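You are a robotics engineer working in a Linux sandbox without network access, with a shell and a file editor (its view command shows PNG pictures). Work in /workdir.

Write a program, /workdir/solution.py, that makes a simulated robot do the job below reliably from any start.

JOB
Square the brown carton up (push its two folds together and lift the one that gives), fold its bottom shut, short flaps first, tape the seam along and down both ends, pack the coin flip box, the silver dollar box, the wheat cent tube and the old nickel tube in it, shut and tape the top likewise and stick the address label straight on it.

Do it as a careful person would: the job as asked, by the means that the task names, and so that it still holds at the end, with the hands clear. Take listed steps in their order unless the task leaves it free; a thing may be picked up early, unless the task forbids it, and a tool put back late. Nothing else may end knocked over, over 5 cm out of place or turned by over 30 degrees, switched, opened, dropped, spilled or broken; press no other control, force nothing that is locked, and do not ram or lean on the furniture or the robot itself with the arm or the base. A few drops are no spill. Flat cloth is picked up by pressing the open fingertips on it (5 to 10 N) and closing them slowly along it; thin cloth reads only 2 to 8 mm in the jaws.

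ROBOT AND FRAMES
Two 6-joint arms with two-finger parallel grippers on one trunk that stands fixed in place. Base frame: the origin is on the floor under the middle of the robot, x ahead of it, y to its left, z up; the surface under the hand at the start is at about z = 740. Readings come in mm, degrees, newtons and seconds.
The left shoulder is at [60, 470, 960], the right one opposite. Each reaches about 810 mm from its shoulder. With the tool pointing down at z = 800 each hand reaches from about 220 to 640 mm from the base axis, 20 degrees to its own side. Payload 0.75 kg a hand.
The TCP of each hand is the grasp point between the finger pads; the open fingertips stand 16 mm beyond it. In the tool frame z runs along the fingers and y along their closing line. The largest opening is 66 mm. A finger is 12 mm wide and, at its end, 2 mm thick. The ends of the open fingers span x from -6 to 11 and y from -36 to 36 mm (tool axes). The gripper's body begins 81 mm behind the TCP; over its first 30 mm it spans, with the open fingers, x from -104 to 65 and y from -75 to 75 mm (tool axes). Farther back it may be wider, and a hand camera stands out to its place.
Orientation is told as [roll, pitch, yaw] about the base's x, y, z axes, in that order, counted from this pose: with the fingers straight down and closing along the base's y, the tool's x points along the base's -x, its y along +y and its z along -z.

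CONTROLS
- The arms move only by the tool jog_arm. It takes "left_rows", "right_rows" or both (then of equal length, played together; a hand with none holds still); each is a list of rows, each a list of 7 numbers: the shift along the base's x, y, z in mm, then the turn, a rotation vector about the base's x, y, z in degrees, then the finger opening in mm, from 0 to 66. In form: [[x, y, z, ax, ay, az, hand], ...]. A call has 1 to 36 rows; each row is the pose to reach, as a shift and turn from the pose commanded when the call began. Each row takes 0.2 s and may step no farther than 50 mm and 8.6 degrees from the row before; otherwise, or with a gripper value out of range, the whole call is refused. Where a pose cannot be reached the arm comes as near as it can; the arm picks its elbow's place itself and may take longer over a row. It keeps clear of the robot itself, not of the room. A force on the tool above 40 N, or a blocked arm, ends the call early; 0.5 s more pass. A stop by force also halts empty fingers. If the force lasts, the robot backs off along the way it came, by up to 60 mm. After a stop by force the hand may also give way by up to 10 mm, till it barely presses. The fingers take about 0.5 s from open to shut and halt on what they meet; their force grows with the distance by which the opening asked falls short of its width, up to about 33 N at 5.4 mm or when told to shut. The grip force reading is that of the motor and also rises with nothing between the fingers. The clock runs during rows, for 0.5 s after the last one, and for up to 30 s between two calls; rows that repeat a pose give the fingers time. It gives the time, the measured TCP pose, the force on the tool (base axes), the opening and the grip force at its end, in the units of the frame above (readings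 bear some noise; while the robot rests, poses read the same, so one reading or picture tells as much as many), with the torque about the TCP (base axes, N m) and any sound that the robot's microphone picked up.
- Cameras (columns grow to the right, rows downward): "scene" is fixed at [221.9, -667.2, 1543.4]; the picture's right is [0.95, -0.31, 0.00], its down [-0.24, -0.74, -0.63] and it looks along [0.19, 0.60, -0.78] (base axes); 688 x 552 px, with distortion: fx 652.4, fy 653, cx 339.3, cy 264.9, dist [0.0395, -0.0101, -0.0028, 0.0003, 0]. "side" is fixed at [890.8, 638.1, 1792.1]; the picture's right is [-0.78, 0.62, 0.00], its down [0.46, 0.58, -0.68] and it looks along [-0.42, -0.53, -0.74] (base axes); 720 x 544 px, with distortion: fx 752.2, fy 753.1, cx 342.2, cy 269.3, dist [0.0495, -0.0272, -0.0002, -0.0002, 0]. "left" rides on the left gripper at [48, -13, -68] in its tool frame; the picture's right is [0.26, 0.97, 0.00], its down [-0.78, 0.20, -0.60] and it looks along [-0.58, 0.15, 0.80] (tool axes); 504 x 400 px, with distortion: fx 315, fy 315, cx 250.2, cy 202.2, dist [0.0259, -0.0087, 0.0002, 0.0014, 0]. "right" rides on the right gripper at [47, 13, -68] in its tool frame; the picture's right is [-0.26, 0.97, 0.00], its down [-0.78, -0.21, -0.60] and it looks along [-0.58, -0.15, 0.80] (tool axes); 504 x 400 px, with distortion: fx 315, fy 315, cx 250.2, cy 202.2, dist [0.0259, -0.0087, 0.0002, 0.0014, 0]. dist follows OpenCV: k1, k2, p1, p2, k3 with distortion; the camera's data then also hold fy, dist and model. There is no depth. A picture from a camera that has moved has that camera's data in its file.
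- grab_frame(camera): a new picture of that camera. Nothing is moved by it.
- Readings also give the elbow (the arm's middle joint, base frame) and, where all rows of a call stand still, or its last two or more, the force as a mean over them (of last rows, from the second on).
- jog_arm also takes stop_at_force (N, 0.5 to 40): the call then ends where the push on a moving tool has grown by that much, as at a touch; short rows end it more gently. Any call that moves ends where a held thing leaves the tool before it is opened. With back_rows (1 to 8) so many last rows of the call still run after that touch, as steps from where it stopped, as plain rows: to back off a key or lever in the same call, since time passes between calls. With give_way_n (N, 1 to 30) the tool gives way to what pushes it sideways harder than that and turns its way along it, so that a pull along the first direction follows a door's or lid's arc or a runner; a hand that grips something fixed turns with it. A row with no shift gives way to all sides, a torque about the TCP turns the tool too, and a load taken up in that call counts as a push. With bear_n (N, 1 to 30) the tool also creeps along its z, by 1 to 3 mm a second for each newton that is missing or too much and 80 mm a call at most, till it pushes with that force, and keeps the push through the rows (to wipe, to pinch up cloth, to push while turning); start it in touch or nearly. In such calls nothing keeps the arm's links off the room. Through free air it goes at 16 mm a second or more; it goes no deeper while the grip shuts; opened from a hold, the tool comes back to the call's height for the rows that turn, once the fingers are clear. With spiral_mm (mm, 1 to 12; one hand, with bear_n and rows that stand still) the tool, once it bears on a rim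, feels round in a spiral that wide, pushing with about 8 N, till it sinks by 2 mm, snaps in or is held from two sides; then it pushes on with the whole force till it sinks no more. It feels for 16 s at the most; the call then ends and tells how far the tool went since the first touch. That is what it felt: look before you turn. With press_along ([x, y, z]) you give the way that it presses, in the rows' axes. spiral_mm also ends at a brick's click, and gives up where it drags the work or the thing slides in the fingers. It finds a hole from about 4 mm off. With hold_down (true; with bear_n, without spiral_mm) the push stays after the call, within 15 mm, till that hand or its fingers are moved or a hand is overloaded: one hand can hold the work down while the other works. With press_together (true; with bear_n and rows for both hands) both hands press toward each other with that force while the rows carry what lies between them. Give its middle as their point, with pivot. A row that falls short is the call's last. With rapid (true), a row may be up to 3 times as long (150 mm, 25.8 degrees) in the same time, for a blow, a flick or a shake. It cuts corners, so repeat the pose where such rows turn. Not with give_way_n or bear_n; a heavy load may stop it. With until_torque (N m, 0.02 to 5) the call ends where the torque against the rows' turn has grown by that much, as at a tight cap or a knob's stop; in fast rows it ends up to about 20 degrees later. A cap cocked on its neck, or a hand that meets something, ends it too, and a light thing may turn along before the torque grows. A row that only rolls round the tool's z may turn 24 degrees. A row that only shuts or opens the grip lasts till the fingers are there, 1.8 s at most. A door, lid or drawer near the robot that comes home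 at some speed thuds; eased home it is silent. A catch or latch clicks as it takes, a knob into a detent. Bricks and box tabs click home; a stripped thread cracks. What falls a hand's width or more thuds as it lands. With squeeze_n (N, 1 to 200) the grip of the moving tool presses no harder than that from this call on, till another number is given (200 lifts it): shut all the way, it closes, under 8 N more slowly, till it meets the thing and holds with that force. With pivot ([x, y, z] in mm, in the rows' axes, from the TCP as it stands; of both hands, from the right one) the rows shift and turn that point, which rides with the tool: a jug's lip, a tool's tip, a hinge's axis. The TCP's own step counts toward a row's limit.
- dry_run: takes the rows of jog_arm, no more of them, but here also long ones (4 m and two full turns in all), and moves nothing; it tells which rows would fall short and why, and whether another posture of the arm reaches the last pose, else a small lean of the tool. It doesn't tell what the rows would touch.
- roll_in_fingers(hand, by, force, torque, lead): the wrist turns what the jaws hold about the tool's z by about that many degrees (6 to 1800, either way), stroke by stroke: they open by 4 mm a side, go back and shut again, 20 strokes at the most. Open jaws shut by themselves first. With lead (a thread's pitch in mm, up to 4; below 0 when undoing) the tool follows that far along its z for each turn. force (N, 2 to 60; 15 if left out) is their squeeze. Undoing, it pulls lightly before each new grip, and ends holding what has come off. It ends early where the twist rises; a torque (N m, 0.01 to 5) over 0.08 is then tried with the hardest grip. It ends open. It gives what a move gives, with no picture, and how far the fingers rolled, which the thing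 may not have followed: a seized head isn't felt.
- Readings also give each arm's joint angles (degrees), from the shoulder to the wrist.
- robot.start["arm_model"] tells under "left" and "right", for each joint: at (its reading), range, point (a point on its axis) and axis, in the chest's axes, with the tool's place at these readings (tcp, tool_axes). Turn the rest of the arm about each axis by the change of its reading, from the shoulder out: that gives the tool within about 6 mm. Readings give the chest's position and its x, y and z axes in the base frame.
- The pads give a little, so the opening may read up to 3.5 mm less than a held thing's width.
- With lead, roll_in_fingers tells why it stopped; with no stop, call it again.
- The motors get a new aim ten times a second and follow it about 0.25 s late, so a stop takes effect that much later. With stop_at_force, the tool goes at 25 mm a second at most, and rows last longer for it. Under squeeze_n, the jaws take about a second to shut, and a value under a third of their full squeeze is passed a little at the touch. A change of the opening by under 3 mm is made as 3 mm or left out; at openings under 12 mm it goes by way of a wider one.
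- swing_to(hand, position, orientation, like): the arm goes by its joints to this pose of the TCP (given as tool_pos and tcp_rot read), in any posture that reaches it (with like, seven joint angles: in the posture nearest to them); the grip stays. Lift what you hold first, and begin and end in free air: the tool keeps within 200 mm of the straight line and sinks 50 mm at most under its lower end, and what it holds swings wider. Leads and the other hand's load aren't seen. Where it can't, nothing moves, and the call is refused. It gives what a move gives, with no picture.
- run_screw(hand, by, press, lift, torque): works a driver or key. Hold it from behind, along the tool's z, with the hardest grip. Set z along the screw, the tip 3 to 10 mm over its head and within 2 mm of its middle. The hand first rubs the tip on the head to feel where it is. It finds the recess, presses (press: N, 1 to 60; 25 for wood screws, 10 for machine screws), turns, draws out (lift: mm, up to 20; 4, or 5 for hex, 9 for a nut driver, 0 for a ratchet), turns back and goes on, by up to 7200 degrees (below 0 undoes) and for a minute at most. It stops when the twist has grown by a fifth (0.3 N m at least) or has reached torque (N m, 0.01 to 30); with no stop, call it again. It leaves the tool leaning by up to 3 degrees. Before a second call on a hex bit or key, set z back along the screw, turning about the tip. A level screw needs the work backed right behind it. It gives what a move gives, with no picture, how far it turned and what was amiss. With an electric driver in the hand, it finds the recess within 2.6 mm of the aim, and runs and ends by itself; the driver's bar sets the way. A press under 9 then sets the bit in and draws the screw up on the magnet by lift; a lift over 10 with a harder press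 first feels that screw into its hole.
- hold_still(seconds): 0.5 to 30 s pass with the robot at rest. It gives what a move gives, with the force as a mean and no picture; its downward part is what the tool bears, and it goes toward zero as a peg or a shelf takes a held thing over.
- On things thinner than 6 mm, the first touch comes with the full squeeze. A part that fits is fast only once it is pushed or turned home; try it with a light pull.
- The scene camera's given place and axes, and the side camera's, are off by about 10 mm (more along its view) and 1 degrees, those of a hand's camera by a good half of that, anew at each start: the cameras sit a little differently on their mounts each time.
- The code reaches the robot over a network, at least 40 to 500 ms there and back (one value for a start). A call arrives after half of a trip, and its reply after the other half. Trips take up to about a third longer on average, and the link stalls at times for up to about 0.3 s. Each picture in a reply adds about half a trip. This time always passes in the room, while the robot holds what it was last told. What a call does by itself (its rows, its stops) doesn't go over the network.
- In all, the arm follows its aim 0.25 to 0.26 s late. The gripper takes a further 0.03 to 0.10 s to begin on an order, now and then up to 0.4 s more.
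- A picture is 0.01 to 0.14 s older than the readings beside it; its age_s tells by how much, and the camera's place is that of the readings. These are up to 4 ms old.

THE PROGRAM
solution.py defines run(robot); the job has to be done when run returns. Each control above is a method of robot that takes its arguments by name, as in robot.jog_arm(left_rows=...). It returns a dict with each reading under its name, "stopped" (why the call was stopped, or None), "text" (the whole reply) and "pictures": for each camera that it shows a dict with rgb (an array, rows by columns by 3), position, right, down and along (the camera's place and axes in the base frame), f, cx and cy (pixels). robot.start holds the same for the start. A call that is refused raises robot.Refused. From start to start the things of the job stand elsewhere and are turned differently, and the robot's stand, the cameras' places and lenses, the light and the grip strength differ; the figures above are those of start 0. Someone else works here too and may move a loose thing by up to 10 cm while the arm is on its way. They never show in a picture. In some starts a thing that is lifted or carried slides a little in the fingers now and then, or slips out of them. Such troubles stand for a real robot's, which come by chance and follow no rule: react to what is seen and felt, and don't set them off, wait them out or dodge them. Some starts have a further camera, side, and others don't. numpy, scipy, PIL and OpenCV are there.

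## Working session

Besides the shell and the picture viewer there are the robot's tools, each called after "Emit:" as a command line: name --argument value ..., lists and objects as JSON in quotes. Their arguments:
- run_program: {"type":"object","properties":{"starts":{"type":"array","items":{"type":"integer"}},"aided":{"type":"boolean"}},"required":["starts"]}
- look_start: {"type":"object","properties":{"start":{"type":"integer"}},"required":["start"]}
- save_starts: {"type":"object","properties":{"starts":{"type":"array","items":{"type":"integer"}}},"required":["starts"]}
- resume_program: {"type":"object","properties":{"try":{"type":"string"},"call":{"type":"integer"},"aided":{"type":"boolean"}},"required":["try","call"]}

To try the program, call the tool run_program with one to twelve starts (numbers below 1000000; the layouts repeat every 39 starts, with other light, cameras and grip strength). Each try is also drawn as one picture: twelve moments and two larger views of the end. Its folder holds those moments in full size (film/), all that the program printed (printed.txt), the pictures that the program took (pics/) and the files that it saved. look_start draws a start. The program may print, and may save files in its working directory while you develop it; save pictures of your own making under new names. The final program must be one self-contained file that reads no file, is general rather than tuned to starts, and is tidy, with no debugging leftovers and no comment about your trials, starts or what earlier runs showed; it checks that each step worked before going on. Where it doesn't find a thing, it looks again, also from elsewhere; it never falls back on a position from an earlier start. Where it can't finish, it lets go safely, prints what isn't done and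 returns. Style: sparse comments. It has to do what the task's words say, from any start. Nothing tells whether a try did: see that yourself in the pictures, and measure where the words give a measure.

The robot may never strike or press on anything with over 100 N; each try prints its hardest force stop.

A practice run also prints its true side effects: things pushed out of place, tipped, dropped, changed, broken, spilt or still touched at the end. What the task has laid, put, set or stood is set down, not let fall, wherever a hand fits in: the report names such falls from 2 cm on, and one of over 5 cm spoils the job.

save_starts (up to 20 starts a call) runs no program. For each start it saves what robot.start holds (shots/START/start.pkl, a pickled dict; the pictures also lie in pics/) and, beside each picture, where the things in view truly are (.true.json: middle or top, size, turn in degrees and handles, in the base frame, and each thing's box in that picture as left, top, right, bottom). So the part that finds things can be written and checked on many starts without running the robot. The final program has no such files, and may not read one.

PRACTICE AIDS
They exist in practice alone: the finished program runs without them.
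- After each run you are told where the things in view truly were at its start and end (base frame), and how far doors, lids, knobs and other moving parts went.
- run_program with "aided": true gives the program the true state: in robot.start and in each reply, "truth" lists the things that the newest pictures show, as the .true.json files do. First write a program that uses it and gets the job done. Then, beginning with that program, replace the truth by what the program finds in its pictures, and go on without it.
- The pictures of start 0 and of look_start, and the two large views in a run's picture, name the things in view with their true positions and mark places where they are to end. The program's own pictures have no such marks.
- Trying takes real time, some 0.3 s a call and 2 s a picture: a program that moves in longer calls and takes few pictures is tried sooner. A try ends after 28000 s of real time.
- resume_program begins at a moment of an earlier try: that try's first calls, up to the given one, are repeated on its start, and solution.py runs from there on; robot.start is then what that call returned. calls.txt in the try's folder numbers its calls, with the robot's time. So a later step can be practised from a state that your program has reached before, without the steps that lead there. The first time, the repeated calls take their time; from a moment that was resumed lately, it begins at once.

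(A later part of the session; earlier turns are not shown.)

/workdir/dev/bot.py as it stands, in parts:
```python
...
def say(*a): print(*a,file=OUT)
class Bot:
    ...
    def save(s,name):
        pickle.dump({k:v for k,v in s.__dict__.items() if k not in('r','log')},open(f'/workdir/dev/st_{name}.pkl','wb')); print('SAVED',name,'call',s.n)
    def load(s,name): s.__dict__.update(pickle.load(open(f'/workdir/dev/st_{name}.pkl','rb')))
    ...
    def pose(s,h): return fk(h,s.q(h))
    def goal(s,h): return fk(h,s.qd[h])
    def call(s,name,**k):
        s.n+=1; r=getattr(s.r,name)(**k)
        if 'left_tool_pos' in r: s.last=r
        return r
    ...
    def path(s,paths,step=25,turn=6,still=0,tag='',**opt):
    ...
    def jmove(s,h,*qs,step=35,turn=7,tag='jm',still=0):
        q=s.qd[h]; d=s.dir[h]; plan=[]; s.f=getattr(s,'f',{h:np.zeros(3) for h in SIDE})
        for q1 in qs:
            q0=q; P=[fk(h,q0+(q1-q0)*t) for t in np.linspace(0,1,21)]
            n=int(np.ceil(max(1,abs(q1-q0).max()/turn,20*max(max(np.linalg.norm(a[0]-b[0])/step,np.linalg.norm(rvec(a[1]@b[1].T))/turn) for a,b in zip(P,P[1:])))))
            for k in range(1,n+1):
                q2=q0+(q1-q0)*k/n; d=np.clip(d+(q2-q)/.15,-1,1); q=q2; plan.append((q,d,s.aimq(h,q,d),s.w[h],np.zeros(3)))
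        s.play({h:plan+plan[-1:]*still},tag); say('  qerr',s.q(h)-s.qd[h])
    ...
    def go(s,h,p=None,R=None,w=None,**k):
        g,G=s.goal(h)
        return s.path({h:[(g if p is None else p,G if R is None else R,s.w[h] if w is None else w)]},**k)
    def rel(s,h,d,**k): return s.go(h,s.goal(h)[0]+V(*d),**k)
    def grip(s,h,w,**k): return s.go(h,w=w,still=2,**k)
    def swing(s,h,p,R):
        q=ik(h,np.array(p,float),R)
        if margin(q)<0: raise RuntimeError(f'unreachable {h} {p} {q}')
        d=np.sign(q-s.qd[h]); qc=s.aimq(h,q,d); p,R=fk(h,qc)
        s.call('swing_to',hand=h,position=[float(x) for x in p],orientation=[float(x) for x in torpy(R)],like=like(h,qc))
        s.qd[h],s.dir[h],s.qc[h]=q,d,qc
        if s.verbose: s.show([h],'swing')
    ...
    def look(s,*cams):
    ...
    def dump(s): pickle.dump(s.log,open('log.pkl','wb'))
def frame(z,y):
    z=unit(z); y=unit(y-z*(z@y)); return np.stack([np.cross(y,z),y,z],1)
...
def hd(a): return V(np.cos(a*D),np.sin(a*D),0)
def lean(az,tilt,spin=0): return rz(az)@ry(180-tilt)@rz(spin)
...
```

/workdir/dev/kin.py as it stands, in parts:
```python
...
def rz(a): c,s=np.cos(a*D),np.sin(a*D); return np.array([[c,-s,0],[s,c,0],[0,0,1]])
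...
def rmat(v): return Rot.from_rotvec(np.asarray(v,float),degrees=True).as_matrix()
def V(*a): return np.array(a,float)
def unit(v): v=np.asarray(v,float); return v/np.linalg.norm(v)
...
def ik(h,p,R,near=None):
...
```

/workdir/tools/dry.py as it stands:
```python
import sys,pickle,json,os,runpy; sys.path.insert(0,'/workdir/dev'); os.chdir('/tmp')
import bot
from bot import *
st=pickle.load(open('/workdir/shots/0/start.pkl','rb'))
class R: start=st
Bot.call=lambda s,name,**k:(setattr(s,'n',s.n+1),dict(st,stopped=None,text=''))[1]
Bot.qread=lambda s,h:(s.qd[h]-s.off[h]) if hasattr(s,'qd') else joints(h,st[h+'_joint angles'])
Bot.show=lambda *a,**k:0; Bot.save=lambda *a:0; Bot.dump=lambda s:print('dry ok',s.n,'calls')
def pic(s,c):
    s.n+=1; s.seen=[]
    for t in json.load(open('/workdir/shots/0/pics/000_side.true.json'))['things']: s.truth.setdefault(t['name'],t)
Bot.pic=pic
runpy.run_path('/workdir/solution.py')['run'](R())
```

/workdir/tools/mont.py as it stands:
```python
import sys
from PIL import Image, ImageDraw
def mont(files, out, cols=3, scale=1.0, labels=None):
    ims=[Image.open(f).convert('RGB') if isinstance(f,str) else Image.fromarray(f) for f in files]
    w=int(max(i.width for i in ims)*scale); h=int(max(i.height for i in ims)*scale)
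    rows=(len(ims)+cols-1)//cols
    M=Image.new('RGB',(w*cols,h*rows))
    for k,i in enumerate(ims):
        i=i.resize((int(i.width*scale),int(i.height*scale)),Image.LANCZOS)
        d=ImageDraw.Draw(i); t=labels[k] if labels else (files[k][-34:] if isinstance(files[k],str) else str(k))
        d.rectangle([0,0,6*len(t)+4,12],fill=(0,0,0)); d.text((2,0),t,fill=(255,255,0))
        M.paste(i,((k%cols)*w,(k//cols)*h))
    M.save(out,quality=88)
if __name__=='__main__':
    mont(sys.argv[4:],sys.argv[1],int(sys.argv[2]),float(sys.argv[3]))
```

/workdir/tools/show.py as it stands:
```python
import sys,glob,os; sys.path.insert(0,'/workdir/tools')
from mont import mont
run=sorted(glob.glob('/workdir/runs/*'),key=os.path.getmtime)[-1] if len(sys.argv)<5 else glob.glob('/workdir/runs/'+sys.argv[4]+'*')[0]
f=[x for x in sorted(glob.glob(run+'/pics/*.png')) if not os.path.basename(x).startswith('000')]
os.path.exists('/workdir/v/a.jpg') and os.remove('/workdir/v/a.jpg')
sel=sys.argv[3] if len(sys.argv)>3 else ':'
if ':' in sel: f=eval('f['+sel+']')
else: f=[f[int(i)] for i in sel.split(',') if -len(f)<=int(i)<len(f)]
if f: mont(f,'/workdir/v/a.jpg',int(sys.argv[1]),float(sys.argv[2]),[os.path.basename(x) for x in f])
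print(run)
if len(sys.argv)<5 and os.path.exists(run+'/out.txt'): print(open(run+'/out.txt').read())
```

```bash
cd /workdir; cat > solution.py <<'E'
import sys; sys.path.insert(0,'/workdir/dev')
from bot import *
def run(robot):
    b=Bot(robot,0); b.verbose=False
    c=V(442,-169,740); a=hd(-93.6); L=c-110*a; Rf=c+260*a
    def th():
        b.pic('side'); t=b.truth
        return t['brown carton left wall']['now'],t['brown carton']['centre'],t['brown carton']['tilt']
    TIP=V(-5,0,16)
    def tp(p,R,f=V(0,0,0)): return (p-R@TIP,R,0,f)
    def tip(h): p,R=b.pose(h); return p+R@TIP
    def e(T): return a*np.cos(T*D)+Z*np.sin(T*D)
    RR=lean(86.4,20)
    R0=lean(86.4,0); b.swing('right',Rf+15*a+150*Z,R0); b.path({'right':[(Rf+15*a+30*Z,R0,66),(Rf+15*a+18*Z,R0),(Rf-40*a+18*Z,R0),(Rf-30*a+40*Z,R0)]},step=15,still=1)
    c=V(446,-120,740)-V(10,0,0); L=c-110*a; Rf=c+260*a; RL=lean(-80,18)
    b.swing('left',*tp(L-10*a+120*Z,RL)[:2])
    b.path({'left':[tp(L-8*a+20*Z,RL),tp(L-8*a+5*Z,RL)],'right':[tp(Rf+12*a+20*Z,RR),tp(Rf+12*a+6*Z,RR)]},still=1)
    b.path({'left':[tp(L-8*a+3*Z,RL,-7*Z)],'right':[tp(Rf+12*a+3*Z,RR,-5*Z)]},still=2)
    z0=tip('right')[2]-4.1; gl=b.goal('left'); C=Rf+(z0-740+8)*Z
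    b.path({'left':[(*gl,0,-7*Z)],'right':[tp(C+12*a+2*Z,RR),tp(C+4*a,RR),tp(C-10*a,RR,-2*a)]},still=1,step=5); C=tip('right'); B=C-150*e(2)
    b.path({'left':[(*gl,0,10*a-8*Z)],'right':[tp(C,RR,-15*a),tp(B+150*e(12),RR,-15*a)]},still=1,step=8)
    b.path({'left':[(*gl,0,.5*F*a-8*Z) for F in(11,7,4,3)],'right':[tp(B+150*e(T),lean(86.4,20-T/4),-F*a) for T,F in((20,11),(30,7),(45,4),(55,3))]},still=1,step=12); say(th()); b.save('s')
    A=tip('left'); B2=A+220*a
    for ph,ps,tl in((0,55,18),(-6,58,22),(-13,62,27),(-18,72,35),(-20,80,42),(-20,88,48)):
        A=B2-220*e(ph); C=B+150*e(ps); d=unit(C-A)
        b.path({'left':[tp(A,lean(-85,tl),2.5*d+.4*Z)],'right':[tp(C,lean(86.4,20-ps/3.5),-2.5*d)]},still=1,step=12); say(ps-ph,th(),tip('left')-A,tip('right')-C)
    b.pic('scene'); b.call('hold_still',seconds=2); b.save('t')
    b.path({'left':[tp(B2-220*e(-10),lean(-85,40),2*a),tp(B2-220*e(-2),lean(-85,38),1*a)],'right':[tp(B+150*e(82),lean(86.4,0),-2*a),tp(B+150*e(78),lean(86.4,0),-1*a)]},still=1,step=10); say(th())
    b.path({'left':[tp(B2-235*a+10*Z,lean(-85,38)),tp(B2-260*a+100*Z,lean(-85,38))],'right':[tp(B+150*e(78)+10*a+15*Z,lean(86.4,0)),tp(B+150*e(78)+30*a+50*Z,lean(86.4,0))]},still=1,step=15); say(th())
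    b.call('hold_still',seconds=10); say(th()); b.pic('scene'); b.save('c')
    b.dump()
E
python3 tools/dry.py
```

```text
dry ok 30 calls
```

Emit:
run_program --starts '[0]' --aided true

```text
start 0: the program ran to its end; ended at 48 s after 30 calls; force stops 0; side effects: none; picture: runs/027_start0/film.png
truly, at the start (base frame, mm): brown carton middle [442.0, -169.0, 742.0], turned -94.0 degrees; coin flip box middle [390.0, 138.0, 768.0], turned -101.0 degrees; brown carton inside top [400.0, -166.0, 818.0], turned -94.0 degrees; silver dollar box middle [300.0, 156.0, 761.0], turned -101.0 degrees; wheat cent tube middle [376.0, 288.0, 762.0], turned -101.0 degrees; old nickel tube middle [364.0, 229.0, 762.0], turned -101.0 degrees; address label middle [564.0, 96.0, 815.0], turned -111.0 degrees; goods board middle [360.0, 207.0, 744.0], turned -101.0 degrees; brown carton left bottom flap middle [362.0, -129.0, 748.0], turned to 0.0 degrees (shut 90.0, open 0.0); brown carton front bottom flap middle [356.0, -164.0, 742.0], turned to 0.0 degrees (shut 90.0, open 0.0); brown carton left wall middle [444.0, -134.0, 748.0], turned to 2.0 degrees (shut 90.0, open 0.0); brown carton back bottom flap middle [347.0, -313.0, 751.0], turned to 0.0 degrees (shut 90.0, open 0.0); brown carton back wall middle [433.0, -319.0, 751.0], turned to 178.0 degrees (shut 90.0, open 0.0); label feeder middle [588.0, 87.0, 777.0], turned -111.0 degrees; brown carton left top flap middle [526.0, -139.0, 748.0], turned to 0.0 degrees (shut 90.0, open 0.0); brown carton right bottom flap middle [348.0, -349.0, 744.0], turned to -0.0 degrees (shut 90.0, open 0.0)
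truly, at the end (base frame, mm): brown carton middle [447.0, -111.0, 742.0], turned -92.0 degrees; coin flip box middle [390.0, 138.0, 768.0], turned -101.0 degrees; silver dollar box middle [300.0, 156.0, 761.0], turned -101.0 degrees; wheat cent tube middle [376.0, 288.0, 762.0], turned -101.0 degrees; old nickel tube middle [364.0, 229.0, 762.0], turned -101.0 degrees; address label middle [564.0, 96.0, 815.0], turned -111.0 degrees; brown carton left wall middle [449.0, -43.0, 806.0], turned to 54.3 degrees (shut 90.0, open 0.0); brown carton back wall middle [444.0, -198.0, 867.0], turned to 125.7 degrees (shut 90.0, open 0.0); brown carton left bottom flap middle [367.0, -40.0, 806.0], turned to 0.0 degrees (shut 90.0, open 0.0); brown carton back bottom flap middle [358.0, -195.0, 867.0], turned to 0.0 degrees (shut 90.0, open 0.0); brown carton left top flap middle [532.0, -46.0, 806.0], turned to 0.0 degrees (shut 90.0, open 0.0); brown carton right wall middle [442.0, -266.0, 804.0], turned to 54.3 degrees (shut 90.0, open 0.0); brown carton back top flap middle [530.0, -201.0, 867.0], turned to 0.0 degrees (shut 90.0, open 0.0); brown carton right bottom flap middle [359.0, -263.0, 803.0], turned to -0.0 degrees (shut 90.0, open 0.0); label feeder middle [588.0, 87.0, 777.0], turned -111.0 degrees; brown carton right top flap middle [524.0, -269.0, 803.0], turned to -0.0 degrees (shut 90.0, open 0.0)
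truly, parts that move: brown carton left bottom flap turns from 90 (shut) to 0 (open) degrees: 0 at the start, 0 to 0 on the way, 0 at the end; brown carton front bottom flap turns from 90 (shut) to 0 (open) degrees: 0 at the start, 0 to 0 on the way, 0 at the end; brown carton left wall turns from 90 (shut) to 0 (open) degrees: 2 at the start, 2 to 109.4 on the way, 54.3 at the end; brown carton back bottom flap turns from 90 (shut) to 0 (open) degrees: 0 at the start, 0 to 0 on the way, 0 at the end; brown carton back wall turns from 90 (shut) to 0 (open) degrees: 178 at the start, 70.6 to 178 on the way, 125.7 at the end; brown carton left top flap turns from 90 (shut) to 0 (open) degrees: 0 at the start, 0 to 0 on the way, 0 at the end; brown carton right bottom flap turns from 90 (shut) to 0 (open) degrees: -0 at the start, -0 to -0 on the way, -0 at the end; brown carton right wall turns from 90 (shut) to 0 (open) degrees: 2 at the start, 2 to 109.4 on the way, 54.3 at the end
SAVED s call 9
SAVED t call 23
SAVED c call 30
```

```bash
cd /workdir; python3 tools/show.py 3 0.55 -6: | cut -c1-250
```

```text
/workdir/runs/027_start0
(54.7, [451.0, -109.0, 742.0], 0)
55 (54.5, [451.0, -110.0, 742.0], 0) [-0.6 -1.1  0.5] [-0.4 -1.3 -0.5]
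64 (61.9, [451.0, -109.0, 753.0], 6) [-0.3  0.4 -1.9] [-0.8 -2.3 -1.3]
75 (74.3, [451.0, -112.0, 766.0], 13) [-1.3 -0.4 -1.5] [ 0.3 -1.1  0. ]
90 (90.4, [451.0, -115.0, 776.0], 18) [-1.3 -1.5 -0.8] [ 0.7 -0.4  0.2]
100 (100.9, [450.0, -117.0, 779.0], 20) [-2.6 -2.  -0.5] [ 0.4 -0.1  0.1]
108 (109.3, [450.0, -117.0, 780.0], 20) [-3.4 -2.7  0.7] [-0.8  0.2 -0. ]
(81.6, [450.0, -111.0, 747.0], 3)
(54.3, [447.0, -111.0, 742.0], 0)
(54.3, [447.0, -111.0, 742.0], 0)
```

View /workdir/v/a.jpg

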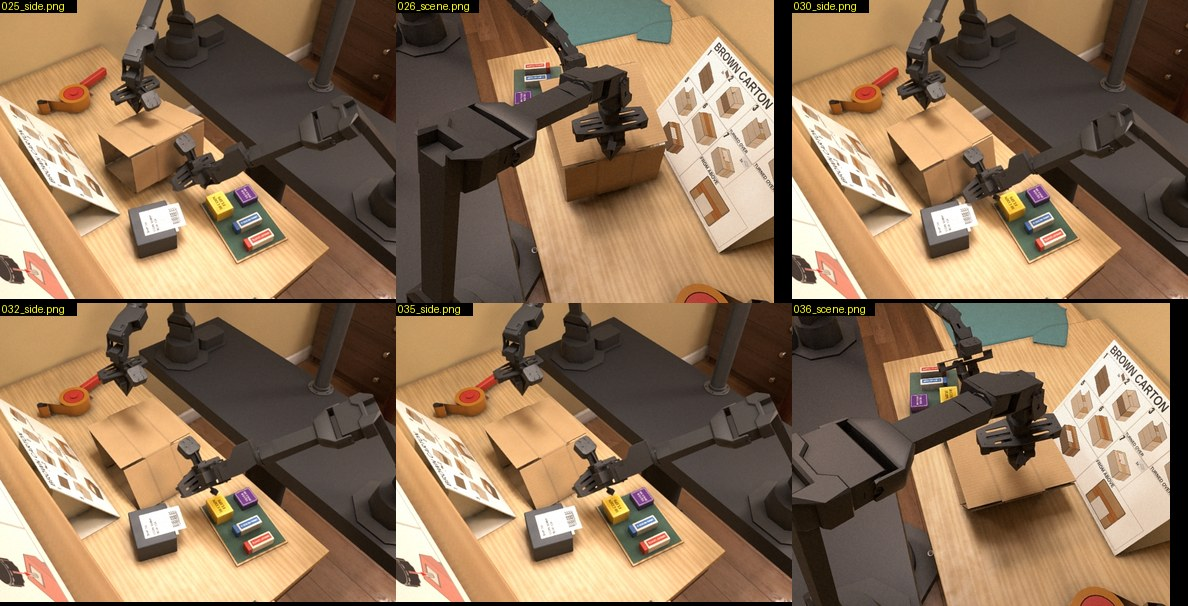

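```bash
cd /workdir; cat > solution.py <<'E'
import sys; sys.path.insert(0,'/workdir/dev')
from bot import *
def run(robot):
    b=Bot(robot,0); b.load('s'); b.last=robot.start; a=hd(-92.5)
    def th():
        b.pic('side'); t=b.truth
        return t['brown carton left wall']['now'],t['brown carton']['centre'],t['brown carton']['tilt']
    TIP=V(-5,0,16)
    def tp(p,R,f=V(0,0,0)): return (p-R@TIP,R,0,f)
    def tip(h): p,R=b.pose(h); return p+R@TIP
    def e(T): return a*np.cos(T*D)+Z*np.sin(T*D)
    B=tip('right')-150*e(54.7); A=tip('left')
    def rt(T):
        f=-4.5*e(min(T,90))-.8*a*(T<100)
        return tp(B+150*e(T),lean(86.4,max(0,20-T/4)),f)
    b.path({'left':[tp(A,lean(-80,22),a-3*Z)],'right':[rt(62)]},still=1,step=12); say(th())
    b.path({'left':[tp(A-12*a+3*Z,lean(-80,22))]},still=1); say(th())
    b.path({'left':[tp(A-30*a+100*Z,lean(-80,30)),tp(A-200*a+250*Z,lean(-80,20))]})
    for T in(75,90,110,130):
        b.path({'right':[rt(T-8),rt(T)]},still=1,step=12); say(T,th(),tip('right')-B-150*e(T))
    b.save('u')
    b.path({'right':[tp(B+158*e(T),lean(86.4,0)) for T in(120,105,90,80)]+[tp(B+220*e(75),lean(86.4,0))]},step=12); say(th())
    b.pic('scene'); b.save('c')
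    b.dump()
E
sed -i 's/^Bot.pic=pic/Bot.pic=pic\nld=Bot.load/' tools/dry.py; python3 tools/dry.py
```

```text
dry ok 25 calls
```

Emit:
resume_program --try "027_start0" --call 9 --aided true

```text
start 0: the program ran to its end; ended at 39 s after 16 calls; force stops 0; side effects: none; picture: runs/028_start0/film.png
truly, at the start (base frame, mm): brown carton middle [442.0, -169.0, 742.0], turned -94.0 degrees; coin flip box middle [390.0, 138.0, 768.0], turned -101.0 degrees; brown carton inside top [400.0, -166.0, 818.0], turned -94.0 degrees; silver dollar box middle [300.0, 156.0, 761.0], turned -101.0 degrees; wheat cent tube middle [376.0, 288.0, 762.0], turned -101.0 degrees; old nickel tube middle [364.0, 229.0, 762.0], turned -101.0 degrees; address label middle [564.0, 96.0, 815.0], turned -111.0 degrees; goods board middle [360.0, 207.0, 744.0], turned -101.0 degrees; brown carton left bottom flap middle [362.0, -129.0, 748.0], turned to 0.0 degrees (shut 90.0, open 0.0); brown carton front bottom flap middle [356.0, -164.0, 742.0], turned to 0.0 degrees (shut 90.0, open 0.0); brown carton left wall middle [444.0, -134.0, 748.0], turned to 2.0 degrees (shut 90.0, open 0.0); brown carton back bottom flap middle [347.0, -313.0, 751.0], turned to 0.0 degrees (shut 90.0, open 0.0); brown carton back wall middle [433.0, -319.0, 751.0], turned to 178.0 degrees (shut 90.0, open 0.0); label feeder middle [588.0, 87.0, 777.0], turned -111.0 degrees; brown carton left top flap middle [526.0, -139.0, 748.0], turned to 0.0 degrees (shut 90.0, open 0.0); brown carton right bottom flap middle [348.0, -349.0, 744.0], turned to -0.0 degrees (shut 90.0, open 0.0)
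truly, at the end (base frame, mm): brown carton middle [456.0, -81.0, 742.0], turned -92.0 degrees; coin flip box middle [390.0, 138.0, 768.0], turned -101.0 degrees; brown carton inside top [414.0, -79.0, 818.0], turned -92.0 degrees; silver dollar box middle [300.0, 156.0, 761.0], turned -101.0 degrees; wheat cent tube middle [376.0, 288.0, 762.0], turned -101.0 degrees; old nickel tube middle [364.0, 229.0, 762.0], turned -101.0 degrees; address label middle [564.0, 96.0, 815.0], turned -111.0 degrees; brown carton back wall middle [451.0, -225.0, 788.0], turned to 163.4 degrees (shut 90.0, open 0.0); brown carton back bottom flap middle [364.0, -221.0, 788.0], turned to 0.0 degrees (shut 90.0, open 0.0); brown carton right wall middle [449.0, -263.0, 763.0], turned to 16.6 degrees (shut 90.0, open 0.0); brown carton right bottom flap middle [367.0, -260.0, 763.0], turned to -0.0 degrees (shut 90.0, open 0.0); brown carton back top flap middle [537.0, -228.0, 788.0], turned to -0.0 degrees (shut 90.0, open 0.0); brown carton right top flap middle [531.0, -267.0, 763.0], turned to 0.0 degrees (shut 90.0, open 0.0); goods board middle [360.0, 207.0, 744.0], turned -101.0 degrees; label feeder middle [588.0, 87.0, 777.0], turned -111.0 degrees; brown carton front bottom flap middle [370.0, -78.0, 743.0], turned to 1.1 degrees (shut 90.0, open 0.0)
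truly, parts that move: brown carton left bottom flap turns from 90 (shut) to 0 (open) degrees: 0 at the start, -0.1 to 0 on the way, -0.1 at the end; brown carton front bottom flap turns from 90 (shut) to 0 (open) degrees: 0 at the start, 0 to 1.1 on the way, 1.1 at the end; brown carton left wall turns from 90 (shut) to 0 (open) degrees: 2 at the start, 2 to 61 on the way, 16.6 at the end; brown carton back bottom flap turns from 90 (shut) to 0 (open) degrees: 0 at the start, 0 to 0 on the way, 0 at the end; brown carton back wall turns from 90 (shut) to 0 (open) degrees: 178 at the start, 119 to 178 on the way, 163.4 at the end; brown carton left top flap turns from 90 (shut) to 0 (open) degrees: 0 at the start, 0 to 0.6 on the way, 0.6 at the end; brown carton right bottom flap turns from 90 (shut) to 0 (open) degrees: -0 at the start, -0 to -0 on the way, -0 at the end; brown carton right wall turns from 90 (shut) to 0 (open) degrees: 2 at the start, 2 to 61 on the way, 16.6 at the end
SAVED u call 22
SAVED c call 25
```

```bash
cd /workdir; python3 tools/show.py 3 0.55 -6: | cut -c1-250
```

```text
/workdir/runs/028_start0
(61.0, [451.0, -109.0, 743.0], 0)
(53.6, [452.0, -94.0, 746.0], 2)
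75 (16.6, [456.0, -81.0, 742.0], 0) [-4.3  3.  -4.2]
90 (16.6, [456.0, -81.0, 742.0], 0) [-2.6  1.  -4.6]
110 (16.6, [456.0, -81.0, 742.0], 0) [-1.8 -1.9 -4.7]
130 (16.6, [456.0, -81.0, 742.0], 0) [-1.2 -2.2 -4.5]
(16.6, [456.0, -81.0, 742.0], 0)
```

```bash
cd /workdir; cat > solution.py <<'E'
import sys; sys.path.insert(0,'/workdir/dev')
from bot import *
def run(robot):
    b=Bot(robot,0); b.load('t'); b.last=robot.start; a=hd(-92.5)
    def th():
        b.pic('side'); t=b.truth
        return t['brown carton left wall']['now'],t['brown carton']['centre'],t['brown carton']['tilt']
    TIP=V(-5,0,16)
    def tp(p,R,f=V(0,0,0)): return (p-R@TIP,R,0,f)
    def tip(h): p,R=b.pose(h); return p+R@TIP
    def e(T): return a*np.cos(T*D)+Z*np.sin(T*D)
    B=tip('right')-150*e(88.5); B2=tip('left')+220*e(-20)
    for ph,ps,tl in((-30,88,50),(-40,88,52),(-50,88,52),(-35,88,50),(-20,86,48),(-10,82,42)):
        A=B2-220*e(ph); C=B+150*e(ps); d=unit(C-A)
        b.path({'left':[tp(A,lean(-85,tl),2.5*d+.4*Z)],'right':[tp(C,lean(86.4,-5),-2.5*d)]},still=1,step=12); say(ps-ph,th(),tip('left')-A,tip('right')-C)
    b.path({'left':[tp(B2-220*e(-2),lean(-85,38),1*a)],'right':[tp(B+150*e(78),lean(86.4,0),-1*a)]},still=1,step=10); say(th())
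    b.path({'left':[tp(B2-235*a+10*Z,lean(-85,38)),tp(B2-260*a+100*Z,lean(-85,38))],'right':[tp(B+150*e(78)+10*a+15*Z,lean(86.4,0)),tp(B+150*e(78)+30*a+50*Z,lean(86.4,0))]},still=1,step=15); say(th())
    b.pic('scene'); b.save('c')
    b.dump()
E
python3 tools/dry.py
```

```text
dry ok 40 calls
```

Emit:
resume_program --try "027_start0" --call 23 --aided true

```text
start 0: the program ran to its end; ended at 48 s after 17 calls; force stops 0; side effects: none; picture: runs/029_start0/film.png
truly, at the start (base frame, mm): brown carton middle [442.0, -169.0, 742.0], turned -94.0 degrees; coin flip box middle [390.0, 138.0, 768.0], turned -101.0 degrees; brown carton inside top [400.0, -166.0, 818.0], turned -94.0 degrees; silver dollar box middle [300.0, 156.0, 761.0], turned -101.0 degrees; wheat cent tube middle [376.0, 288.0, 762.0], turned -101.0 degrees; old nickel tube middle [364.0, 229.0, 762.0], turned -101.0 degrees; address label middle [564.0, 96.0, 815.0], turned -111.0 degrees; goods board middle [360.0, 207.0, 744.0], turned -101.0 degrees; brown carton left bottom flap middle [362.0, -129.0, 748.0], turned to 0.0 degrees (shut 90.0, open 0.0); brown carton front bottom flap middle [356.0, -164.0, 742.0], turned to 0.0 degrees (shut 90.0, open 0.0); brown carton left wall middle [444.0, -134.0, 748.0], turned to 2.0 degrees (shut 90.0, open 0.0); brown carton back bottom flap middle [347.0, -313.0, 751.0], turned to 0.0 degrees (shut 90.0, open 0.0); brown carton back wall middle [433.0, -319.0, 751.0], turned to 178.0 degrees (shut 90.0, open 0.0); label feeder middle [588.0, 87.0, 777.0], turned -111.0 degrees; brown carton left top flap middle [526.0, -139.0, 748.0], turned to 0.0 degrees (shut 90.0, open 0.0); brown carton right bottom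 flap middle [348.0, -349.0, 744.0], turned to -0.0 degrees (shut 90.0, open 0.0)
truly, at the end (base frame, mm): brown carton middle [444.0, -114.0, 742.0], turned -92.0 degrees; coin flip box middle [390.0, 140.0, 768.0], turned -102.0 degrees; silver dollar box middle [300.0, 156.0, 761.0], turned -101.0 degrees; wheat cent tube middle [376.0, 288.0, 762.0], turned -101.0 degrees; old nickel tube middle [364.0, 229.0, 762.0], turned -101.0 degrees; address label middle [564.0, 96.0, 815.0], turned -111.0 degrees; brown carton left wall middle [447.0, -18.0, 818.0], turned to 78.3 degrees (shut 90.0, open 0.0); brown carton left bottom flap middle [365.0, -15.0, 818.0], turned to 0.0 degrees (shut 90.0, open 0.0); brown carton left top flap middle [530.0, -20.0, 818.0], turned to 0.0 degrees (shut 90.0, open 0.0); brown carton right wall middle [440.0, -241.0, 817.0], turned to 78.3 degrees (shut 90.0, open 0.0); brown carton back wall middle [443.0, -145.0, 892.0], turned to 101.7 degrees (shut 90.0, open 0.0); brown carton right bottom flap middle [358.0, -239.0, 817.0], turned to -0.0 degrees (shut 90.0, open 0.0); brown carton back bottom flap middle [357.0, -142.0, 892.0], turned to 0.0 degrees (shut 90.0, open 0.0); label feeder middle [588.0, 87.0, 777.0], turned -111.0 degrees; brown carton right top flap middle [523.0, -244.0, 817.0], turned to -0.0 degrees (shut 90.0, open 0.0); brown carton back top flap middle [530.0, -147.0, 892.0], turned to 0.0 degrees (shut 90.0, open 0.0)
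truly, parts that move: brown carton left bottom flap turns from 90 (shut) to 0 (open) degrees: 0 at the start, 0 to 0 on the way, 0 at the end; brown carton front bottom flap turns from 90 (shut) to 0 (open) degrees: 0 at the start, 0 to 0 on the way, 0 at the end; brown carton left wall turns from 90 (shut) to 0 (open) degrees: 2 at the start, 2 to 135 on the way, 78.3 at the end; brown carton back bottom flap turns from 90 (shut) to 0 (open) degrees: 0 at the start, 0 to 0 on the way, 0 at the end; brown carton back wall turns from 90 (shut) to 0 (open) degrees: 178 at the start, 45 to 178 on the way, 101.7 at the end; brown carton left top flap turns from 90 (shut) to 0 (open) degrees: 0 at the start, 0 to 0 on the way, 0 at the end; brown carton right bottom flap turns from 90 (shut) to 0 (open) degrees: -0 at the start, -0 to -0 on the way, -0 at the end; brown carton right wall turns from 90 (shut) to 0 (open) degrees: 54.7 at the start, 54.5 to 135 on the way, 78.3 at the end
SAVED c call 40
```

```bash
cd /workdir; python3 tools/show.py 3 0.55 -6: | cut -c1-250
```

```text
/workdir/runs/029_start0
118 (120.2, [448.0, -126.0, 797.0], 30) [-1.4 -1.4 -0.6] [-1.1  1.5 -0.1]
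128 (130.5, [446.0, -138.0, 812.0], 40) [-2.4 -1.9 -1.6] [-1.5  1.4 -0.1]
138 (135.0, [452.0, -150.0, 823.0], 43) [  6.4   9.6 -14.4] [ 2.3 -2.4  5.9]
123 (126.3, [443.0, -136.0, 806.0], 36) [-6.  -6.   1.1] [-1.4  3.2  5.3]
106 (109.6, [444.0, -122.0, 781.0], 21) [-5.8 -5.3  2.3] [-1.1  5.6  5.3]
92 (95.3, [445.0, -117.0, 763.0], 11) [-4.  -4.4  3.2] [-1.3  5.4  5.2]
(78.8, [444.0, -114.0, 742.0], 0)
(78.3, [444.0, -114.0, 742.0], 0)
```

```bash
cd /workdir; cat > solution.py <<'E'
import sys; sys.path.insert(0,'/workdir/dev')
from bot import *
def run(robot):
    b=Bot(robot,0); b.load('c'); b.last=robot.start; b.verbose=True; a=hd(-92); t=np.cross(Z,a)
    P=V(357,-142,892)-15*t; R=frame(t,-Z)
    say(ik('right',P,R),ik('right',P,frame(t,Z)))
    b.path({'left':[(V(350,300,1050),lean(-40,10))]})
    b.go('right',V(400,-330,1060),w=40); b.jmove('right',ik('right',P-45*t+130*Z,R))
    b.path({'right':[(P-45*t,R,40),(P,R,40)]},still=1); b.look('side'); b.grip('right',0); b.look('side')
    m=hd(60); G=V(410,-110,964)+75*m; ax=np.cross(Z,t)
    b.path({'right':[(P+60*Z,R,0,.5*Z)]},step=15); b.look('side')
    b.path({'right':[(P+150*Z+30*t,rmat(45*ax)@R,0,.9*Z),(V(*G[:2],1030),rmat(90*ax)@R,0,.9*Z),(G+50*Z,rz(62)@rmat(90*ax)@R,0,.9*Z)]},step=15,turn=4,still=1); b.look('side')
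    b.go('right',G,step=8,still=1); b.look('side'); b.grip('right',40); b.rel('right',(0,0,80)); b.look('side','scene','right')
    for k,v in b.truth.items():
        if 'flap' in k or 'wall' in k: say(k[13:],v['centre'],v['pivot'],v['axis'],v['now'],k in b.seen)
    b.save('d'); b.dump()
E
python3 tools/dry.py; cat /tmp/out.txt | tail -20 | grep "^\["
```

```text
[  76.2   36.1  120.3 -100.8   85.3   66.9] [  76.2   36.1  120.3 -100.8   85.3 -113.1]Traceback (most recent call last):
  File "/workdir/tools/dry.py", line 14, in <module>
    runpy.run_path('/workdir/solution.py')['run'](R())
    ~~~~~~~~~~~~~~~~~~~~~~~~~~~~~~~~~~~~~~~~~~~~~^^^^^
  File "/workdir/solution.py", line 12, in run
    b.path({'right':[(P+150*Z+30*t,rmat(45*ax)@R,0,.9*Z),(V(*G[:2],1030),rmat(90*ax)@R,0,.9*Z),(G+50*Z,rz(62)@rmat(90*ax)@R,0,.9*Z)]},step=15,turn=4,still=1); b.look('side')
    ~~~~~~^^^^^^^^^^^^^^^^^^^^^^^^^^^^^^^^^^^^^^^^^^^^^^^^^^^^^^^^^^^^^^^^^^^^^^^^^^^^^^^^^^^^^^^^^^^^^^^^^^^^^^^^^^^^^^^^^^^^^^^^^^^^^^^^^^^^^^^^^^^^^^^^^^^
  File "/workdir/dev/bot.py", line 53, in path
    if margin(q2)<0: raise RuntimeError(f'unreachable {h} {p} {torpy(R)} {q2}')
                     ^^^^^^^^^^^^^^^^^^^^^^^^^^^^^^^^^^^^^^^^^^^^^^^^^^^^^^^^^^
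RuntimeError: unreachable right [ 441.2  -53.2 1031. ] [-3.8  0.  88. ] None
```

```bash
cd /workdir; sed -i 's/m=hd(60)/m=hd(-120)/; s/rz(62)/rz(-118)/; s/R=frame(t,-Z)/R=frame(t,Z)/; s/(V(\*G\[:2\],1030),rmat(90\*ax)@R/(V(450,-175,1030),rmat(90*ax)@R/' solution.py; python3 tools/dry.py
```

```text
Traceback (most recent call last):
  File "/workdir/tools/dry.py", line 14, in <module>
    runpy.run_path('/workdir/solution.py')['run'](R())
    ~~~~~~~~~~~~~~~~~~~~~~~~~~~~~~~~~~~~~~~~~~~~~^^^^^
  File "/workdir/solution.py", line 12, in run
    b.path({'right':[(P+150*Z+30*t,rmat(45*ax)@R,0,.9*Z),(V(450,-175,1030),rmat(90*ax)@R,0,.9*Z),(G+50*Z,rz(-118)@rmat(90*ax)@R,0,.9*Z)]},step=15,turn=4,still=1); b.look('side')
    ~~~~~~^^^^^^^^^^^^^^^^^^^^^^^^^^^^^^^^^^^^^^^^^^^^^^^^^^^^^^^^^^^^^^^^^^^^^^^^^^^^^^^^^^^^^^^^^^^^^^^^^^^^^^^^^^^^^^^^^^^^^^^^^^^^^^^^^^^^^^^^^^^^^^^^^^^^^^^
  File "/workdir/dev/bot.py", line 53, in path
    if margin(q2)<0: raise RuntimeError(f'unreachable {h} {p} {torpy(R)} {q2}')
                     ^^^^^^^^^^^^^^^^^^^^^^^^^^^^^^^^^^^^^^^^^^^^^^^^^^^^^^^^^^
RuntimeError: unreachable right [ 367.  -142.3 1027. ] [ 52.5   0.  -92. ] [  66.     4.6  106.   -57.7   60.5 -175.7]
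```

```bash
cd /workdir; sed -i 's/R=frame(t,Z)$/R=frame(t,-Z)/' solution.py; python3 tools/dry.py
```

```text
dry ok 59 calls
```

Emit:
resume_program --try "029_start0" --call 40 --aided true

```text
start 0: the program ran to its end; ended at 82 s after 19 calls; force stops 0; side effects: none; picture: runs/030_start0/film.png
truly, at the start (base frame, mm): brown carton middle [442.0, -169.0, 742.0], turned -94.0 degrees; coin flip box middle [390.0, 138.0, 768.0], turned -101.0 degrees; brown carton inside top [400.0, -166.0, 818.0], turned -94.0 degrees; silver dollar box middle [300.0, 156.0, 761.0], turned -101.0 degrees; wheat cent tube middle [376.0, 288.0, 762.0], turned -101.0 degrees; old nickel tube middle [364.0, 229.0, 762.0], turned -101.0 degrees; address label middle [564.0, 96.0, 815.0], turned -111.0 degrees; goods board middle [360.0, 207.0, 744.0], turned -101.0 degrees; brown carton left bottom flap middle [362.0, -129.0, 748.0], turned to 0.0 degrees (shut 90.0, open 0.0); brown carton front bottom flap middle [356.0, -164.0, 742.0], turned to 0.0 degrees (shut 90.0, open 0.0); brown carton left wall middle [444.0, -134.0, 748.0], turned to 2.0 degrees (shut 90.0, open 0.0); brown carton back bottom flap middle [347.0, -313.0, 751.0], turned to 0.0 degrees (shut 90.0, open 0.0); brown carton back wall middle [433.0, -319.0, 751.0], turned to 178.0 degrees (shut 90.0, open 0.0); label feeder middle [588.0, 87.0, 777.0], turned -111.0 degrees; brown carton left top flap middle [526.0, -139.0, 748.0], turned to 0.0 degrees (shut 90.0, open 0.0); brown carton right bottom flap middle [348.0, -349.0, 744.0], turned to -0.0 degrees (shut 90.0, open 0.0)
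truly, at the end (base frame, mm): brown carton middle [474.0, -60.0, 864.0], turned 150.0 degrees; coin flip box middle [390.0, 140.0, 768.0], turned -102.0 degrees; brown carton inside top [435.0, -126.0, 906.0], turned 150.0 degrees; silver dollar box middle [300.0, 156.0, 761.0], turned -101.0 degrees; wheat cent tube middle [376.0, 288.0, 762.0], turned -101.0 degrees; old nickel tube middle [364.0, 229.0, 762.0], turned -101.0 degrees; address label middle [564.0, 96.0, 815.0], turned -111.0 degrees; brown carton back bottom flap middle [373.0, -175.0, 950.0], turned to 0.2 degrees (shut 90.0, open 0.0); brown carton right bottom flap middle [326.0, -61.0, 946.0], turned to -0.0 degrees (shut 90.0, open 0.0); brown carton left bottom flap middle [520.0, -174.0, 946.0], turned to 0.0 degrees (shut 90.0, open 0.0); brown carton front bottom flap middle [474.0, -60.0, 950.0], turned to 0.0 degrees (shut 90.0, open 0.0); brown carton back wall middle [373.0, -175.0, 864.0], turned to 101.6 degrees (shut 90.0, open 0.0); brown carton right wall middle [326.0, -62.0, 864.0], turned to 78.4 degrees (shut 90.0, open 0.0); brown carton left wall middle [520.0, -174.0, 864.0], turned to 78.4 degrees (shut 90.0, open 0.0); brown carton back top flap middle [373.0, -175.0, 778.0], turned to 0.0 degrees (shut 90.0, open 0.0); brown carton right top flap middle [326.0, -61.0, 782.0], turned to -0.0 degrees (shut 90.0, open 0.0)
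truly, parts that move: brown carton left bottom flap turns from 90 (shut) to 0 (open) degrees: 0 at the start, 0 to 0 on the way, 0 at the end; brown carton front bottom flap turns from 90 (shut) to 0 (open) degrees: 0 at the start, 0 to 0 on the way, 0 at the end; brown carton left wall turns from 90 (shut) to 0 (open) degrees: 2 at the start, 2 to 135 on the way, 78.4 at the end; brown carton back bottom flap turns from 90 (shut) to 0 (open) degrees: 0 at the start, -1.6 to 1.2 on the way, 0.2 at the end; brown carton back wall turns from 90 (shut) to 0 (open) degrees: 178 at the start, 45 to 178 on the way, 101.6 at the end; brown carton left top flap turns from 90 (shut) to 0 (open) degrees: 0 at the start, 0 to 0 on the way, 0 at the end; brown carton right bottom flap turns from 90 (shut) to 0 (open) degrees: -0 at the start, -0 to -0 on the way, -0 at the end; brown carton right wall turns from 90 (shut) to 0 (open) degrees: 109.4 at the start, 78.3 to 135 on the way, 78.4 at the end
SAVED d call 59
```

```bash
cd /workdir; python3 tools/show.py 3 0.55 -7:-1 | cut -c1-200
```

```text
/workdir/runs/030_start0
[  76.2   36.1  120.3 -100.8   85.3   66.9] [  76.2   36.1  120.3 -100.8   85.3 -113.1]
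#41 t51.4  l p[ 350.8  299.2 1049.5] e[ 0.8 -0.8 -0.5] re[-0.1 -0.1  0.1] F[-0.4  0.1 -2.7] w0.0 g25.3 
#42 t53.0  r p[ 399.4 -329.  1058.5] e[-0.6  1.  -1.5] re[-0.   0.1  0.2] F[ 0.3 -0.2 -1.8] w40.1 g0.1 
#43 t58.1 jm r p[ 296.5 -140.3 1022.6] e[-0.6 -0.4  0.6] re[ 0.2  0.1 -0.2] F[-0.9  1.2  0.5] w40.1 g0.1 
  qerr [ 0.1 -0.1 -0.1  0.2  0.1 -0. ]
#44 t60.5  r p[ 340.8 -141.8  892.8] e[-1.2 -0.4  0.8] re[-0.1  0.  -0.1] F[-0.5 -2.8  1.6] w40.1 g0.1 
#45 LOOK brown carton[444, -114, 742] y-92 t0, bb=0, bt=0, bw=102, fb=0, lb=0, lt=0, lw=78, rb=-0, rt=-0, rw=78
#46 t62.1  r p[ 340.9 -141.   892.6] e[-1.1  0.4  0.6] re[ 0.  -0.1 -0.1] F[-0.7 -3.1  1.9] w2.4 g33.4 
#47 LOOK brown carton[444, -115, 743] y-92 t0, bb=-0, bt=0, bw=102, fb=0, lb=0, lt=0, lw=78, rb=-0, rt=-0, rw=78
#48 t63.7  r p[ 342.1 -140.9  951.8] e[ 0.1  0.6 -0.2] re[-0.2 -0.2  0.2] F[ 0.2  2.9 -5.6] w2.4 g32.4 
#49 LOOK brown carton[442, -115, 801] y-92 t1, bb=1, bt=0, bw=102, fb=0, lb=0, lt=0, lw=78, rb=-0, rt=-0, rw=78
#50 t71.7  r p[ 419.3 -174.6 1022.6] e[ 0.3  0.4 -1. ] re[-0.1  0.2  0.2] F[7.2 4.6 1.3] w2.4 g33.6 
#51 t76.1  r p[ 372.9 -174.7 1012.5] e[ 0.4  0.3 -1.5] re[-0.1  0.2 -0.1] F[5.2 4.7 0.3] w2.4 g32.7 
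#52 LOOK brown carton[472, -61, 906] y151 t88, bb=-2, bt=0, bw=102, fb=0, lb=0, lt=0, lw=78, rb=-0, rt=-0, rw=78
#53 t78.5  r p[ 372.2 -174.8  965.2] e[-0.3  0.1  1.2] re[ 0.   0.1 -0.4] F[0.6 1.2 5.5] w2.4 g33.5 
#54 LOOK brown carton[474, -60, 864] y150 t90, bb=0, bt=0, bw=102, fb=0, lb=0, lt=0, lw=78, rb=-0, rt=-0, rw=78
#55 t80.1  r p[ 371.8 -174.3  964. ] e[-0.7  0.6 -0. ] re[ 0.1  0.1 -0.1] F[0.3 0.5 2.6] w40.5 g0.0 
#56 t81.5  r p[ 372.4 -174.5 1043.8] e[-0.1  0.4 -0.2] re[-0.1  0.2 -0.1] F[ 0.7  0.5 -2.7] w40.5 g0.0 
#59 LOOK brown carton[474, -60, 864] y150 t90, bb=0, bt=0, bw=102, fb=0, lb=0, lt=0, lw=78, rb=-0, rt=-0, rw=78
left bottom flap [520.0, -174.0, 946.0] [520.0, -174.0, 908.0] [-0.66, -0.75, 0.0] 0.0 True
front bottom flap [474.0, -60.0, 950.0] [474.0, -60.0, 912.0] [0.87, -0.5, 0.0] 0.0 True
left wall [520.0, -174.0, 864.0] [469.0, -229.0, 864.0] [0.0, 0.0, 1.0] 78.4 True
back bottom flap [373.0, -175.0, 950.0] [373.0, -175.0, 912.0] [-0.87, 0.5, 0.0] 0.2 True
back wall [373.0, -175.0, 864.0] [278.0, -119.0, 864.0] [0.0, 0.0, 1.0] 101.6 True
left top flap [520.0, -174.0, 782.0] [520.0, -174.0, 820.0] [0.66, 0.75, 0.0] 0.0 False
right bottom flap [326.0, -61.0, 946.0] [326.0, -61.0, 908.0] [0.66, 0.75, 0.0] -0.0 True
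right wall [326.0, -62.0, 864.0] [377.0, -6.0, 864.0] [0.0, 0.0, 1.0] 78.4 True
right top flap [326.0, -61.0, 782.0] [326.0, -61.0, 820.0] [-0.66, -0.75, 0.0] -0.0 True
back top flap [373.0, -175.0, 778.0] [373.0, -175.0, 816.0] [0.87, -0.5, 0.0] 0.0 True
```

View /workdir/v/a.jpg

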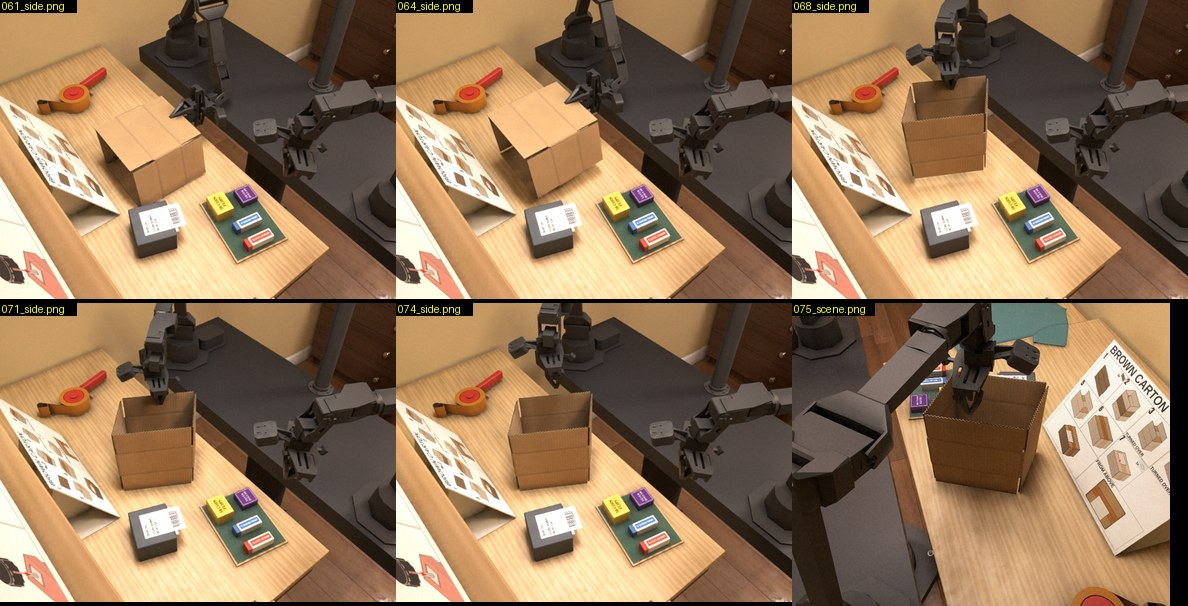

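```bash
cd /workdir; cp dev/st_d.pkl dev/st_d0.pkl; cat > solution.py <<'E'
import sys; sys.path.insert(0,'/workdir/dev')
from bot import *
def run(robot):
    b=Bot(robot,0); b.load('d'); b.last=robot.start; b.verbose=False
    def tp(p,R,f=V(0,0,0)): return (p-R[:,2]*16,R,0,f)
    def tip(h): p,R=b.pose(h); return p+R[:,2]*16
    def fl(H,n,T,r,off=5): return H+r*(Z*np.cos(T*D)+n*np.sin(T*D))+off*(Z*np.sin(T*D)-n*np.cos(T*D))
    H1=V(326,-61,908); n1=hd(-41.5); H2=V(520,-174,908); n2=-n1
    RL=lean(-41.5,30,0); RR=lean(139,5,90)
    say(ik('right',*tp(fl(H2,n2,0,50),RR)[:2]))
    b.path({'left':[tp(fl(H1,n1,0,140,25),RL),tp(fl(H1,n1,0,50,20),RL)],'right':[tp(fl(H2,n2,0,140,25),RR),tp(fl(H2,n2,0,50,20),RR)]},still=1); b.save('e')
    T0=0
    for T in(15,30,50,70,90):
        Ts=np.arange(T0+5,T+1,5); T0=T
        b.path({'left':[tp(fl(H1,n1,t,50),RL) for t in Ts],'right':[tp(fl(H2,n2,t,50),RR) for t in Ts]},still=2); say(T,[(tip(h)-fl(H,n,T,50),b.last[h+'_mean force']) for h,H,n in(('left',H1,n1),('right',H2,n2))]); b.look('side')
    b.pic('scene'); b.save('f')
    b.path({'left':[tp(fl(H1,n1,90,140,70),RL)],'right':[tp(fl(H2,n2,90,30,130),RR)]} if 0 else {'left':[tp(fl(H1,n1,90,20,130),RL)],'right':[tp(fl(H2,n2,90,20,130),RR)]},step=12); b.look('side','scene')
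    b.dump()
E
python3 tools/dry.py
```

```text
Traceback (most recent call last):
  File "/workdir/tools/dry.py", line 14, in <module>
    runpy.run_path('/workdir/solution.py')['run'](R())
    ~~~~~~~~~~~~~~~~~~~~~~~~~~~~~~~~~~~~~~~~~~~~~^^^^^
  File "/workdir/solution.py", line 11, in run
    b.path({'left':[tp(fl(H1,n1,0,140,25),RL),tp(fl(H1,n1,0,50,20),RL)],'right':[tp(fl(H2,n2,0,140,25),RR),tp(fl(H2,n2,0,50,20),RR)]},still=1); b.save('e')
    ~~~~~~^^^^^^^^^^^^^^^^^^^^^^^^^^^^^^^^^^^^^^^^^^^^^^^^^^^^^^^^^^^^^^^^^^^^^^^^^^^^^^^^^^^^^^^^^^^^^^^^^^^^^^^^^^^^^^^^^^^^^^^^^^^^^^^^^^^^
  File "/workdir/dev/bot.py", line 53, in path
    if margin(q2)<0: raise RuntimeError(f'unreachable {h} {p} {torpy(R)} {q2}')
                     ^^^^^^^^^^^^^^^^^^^^^^^^^^^^^^^^^^^^^^^^^^^^^^^^^^^^^^^^^^
RuntimeError: unreachable right [ 503.9 -187.9 1059.7] [ 4.   0.6 32.1] None
```

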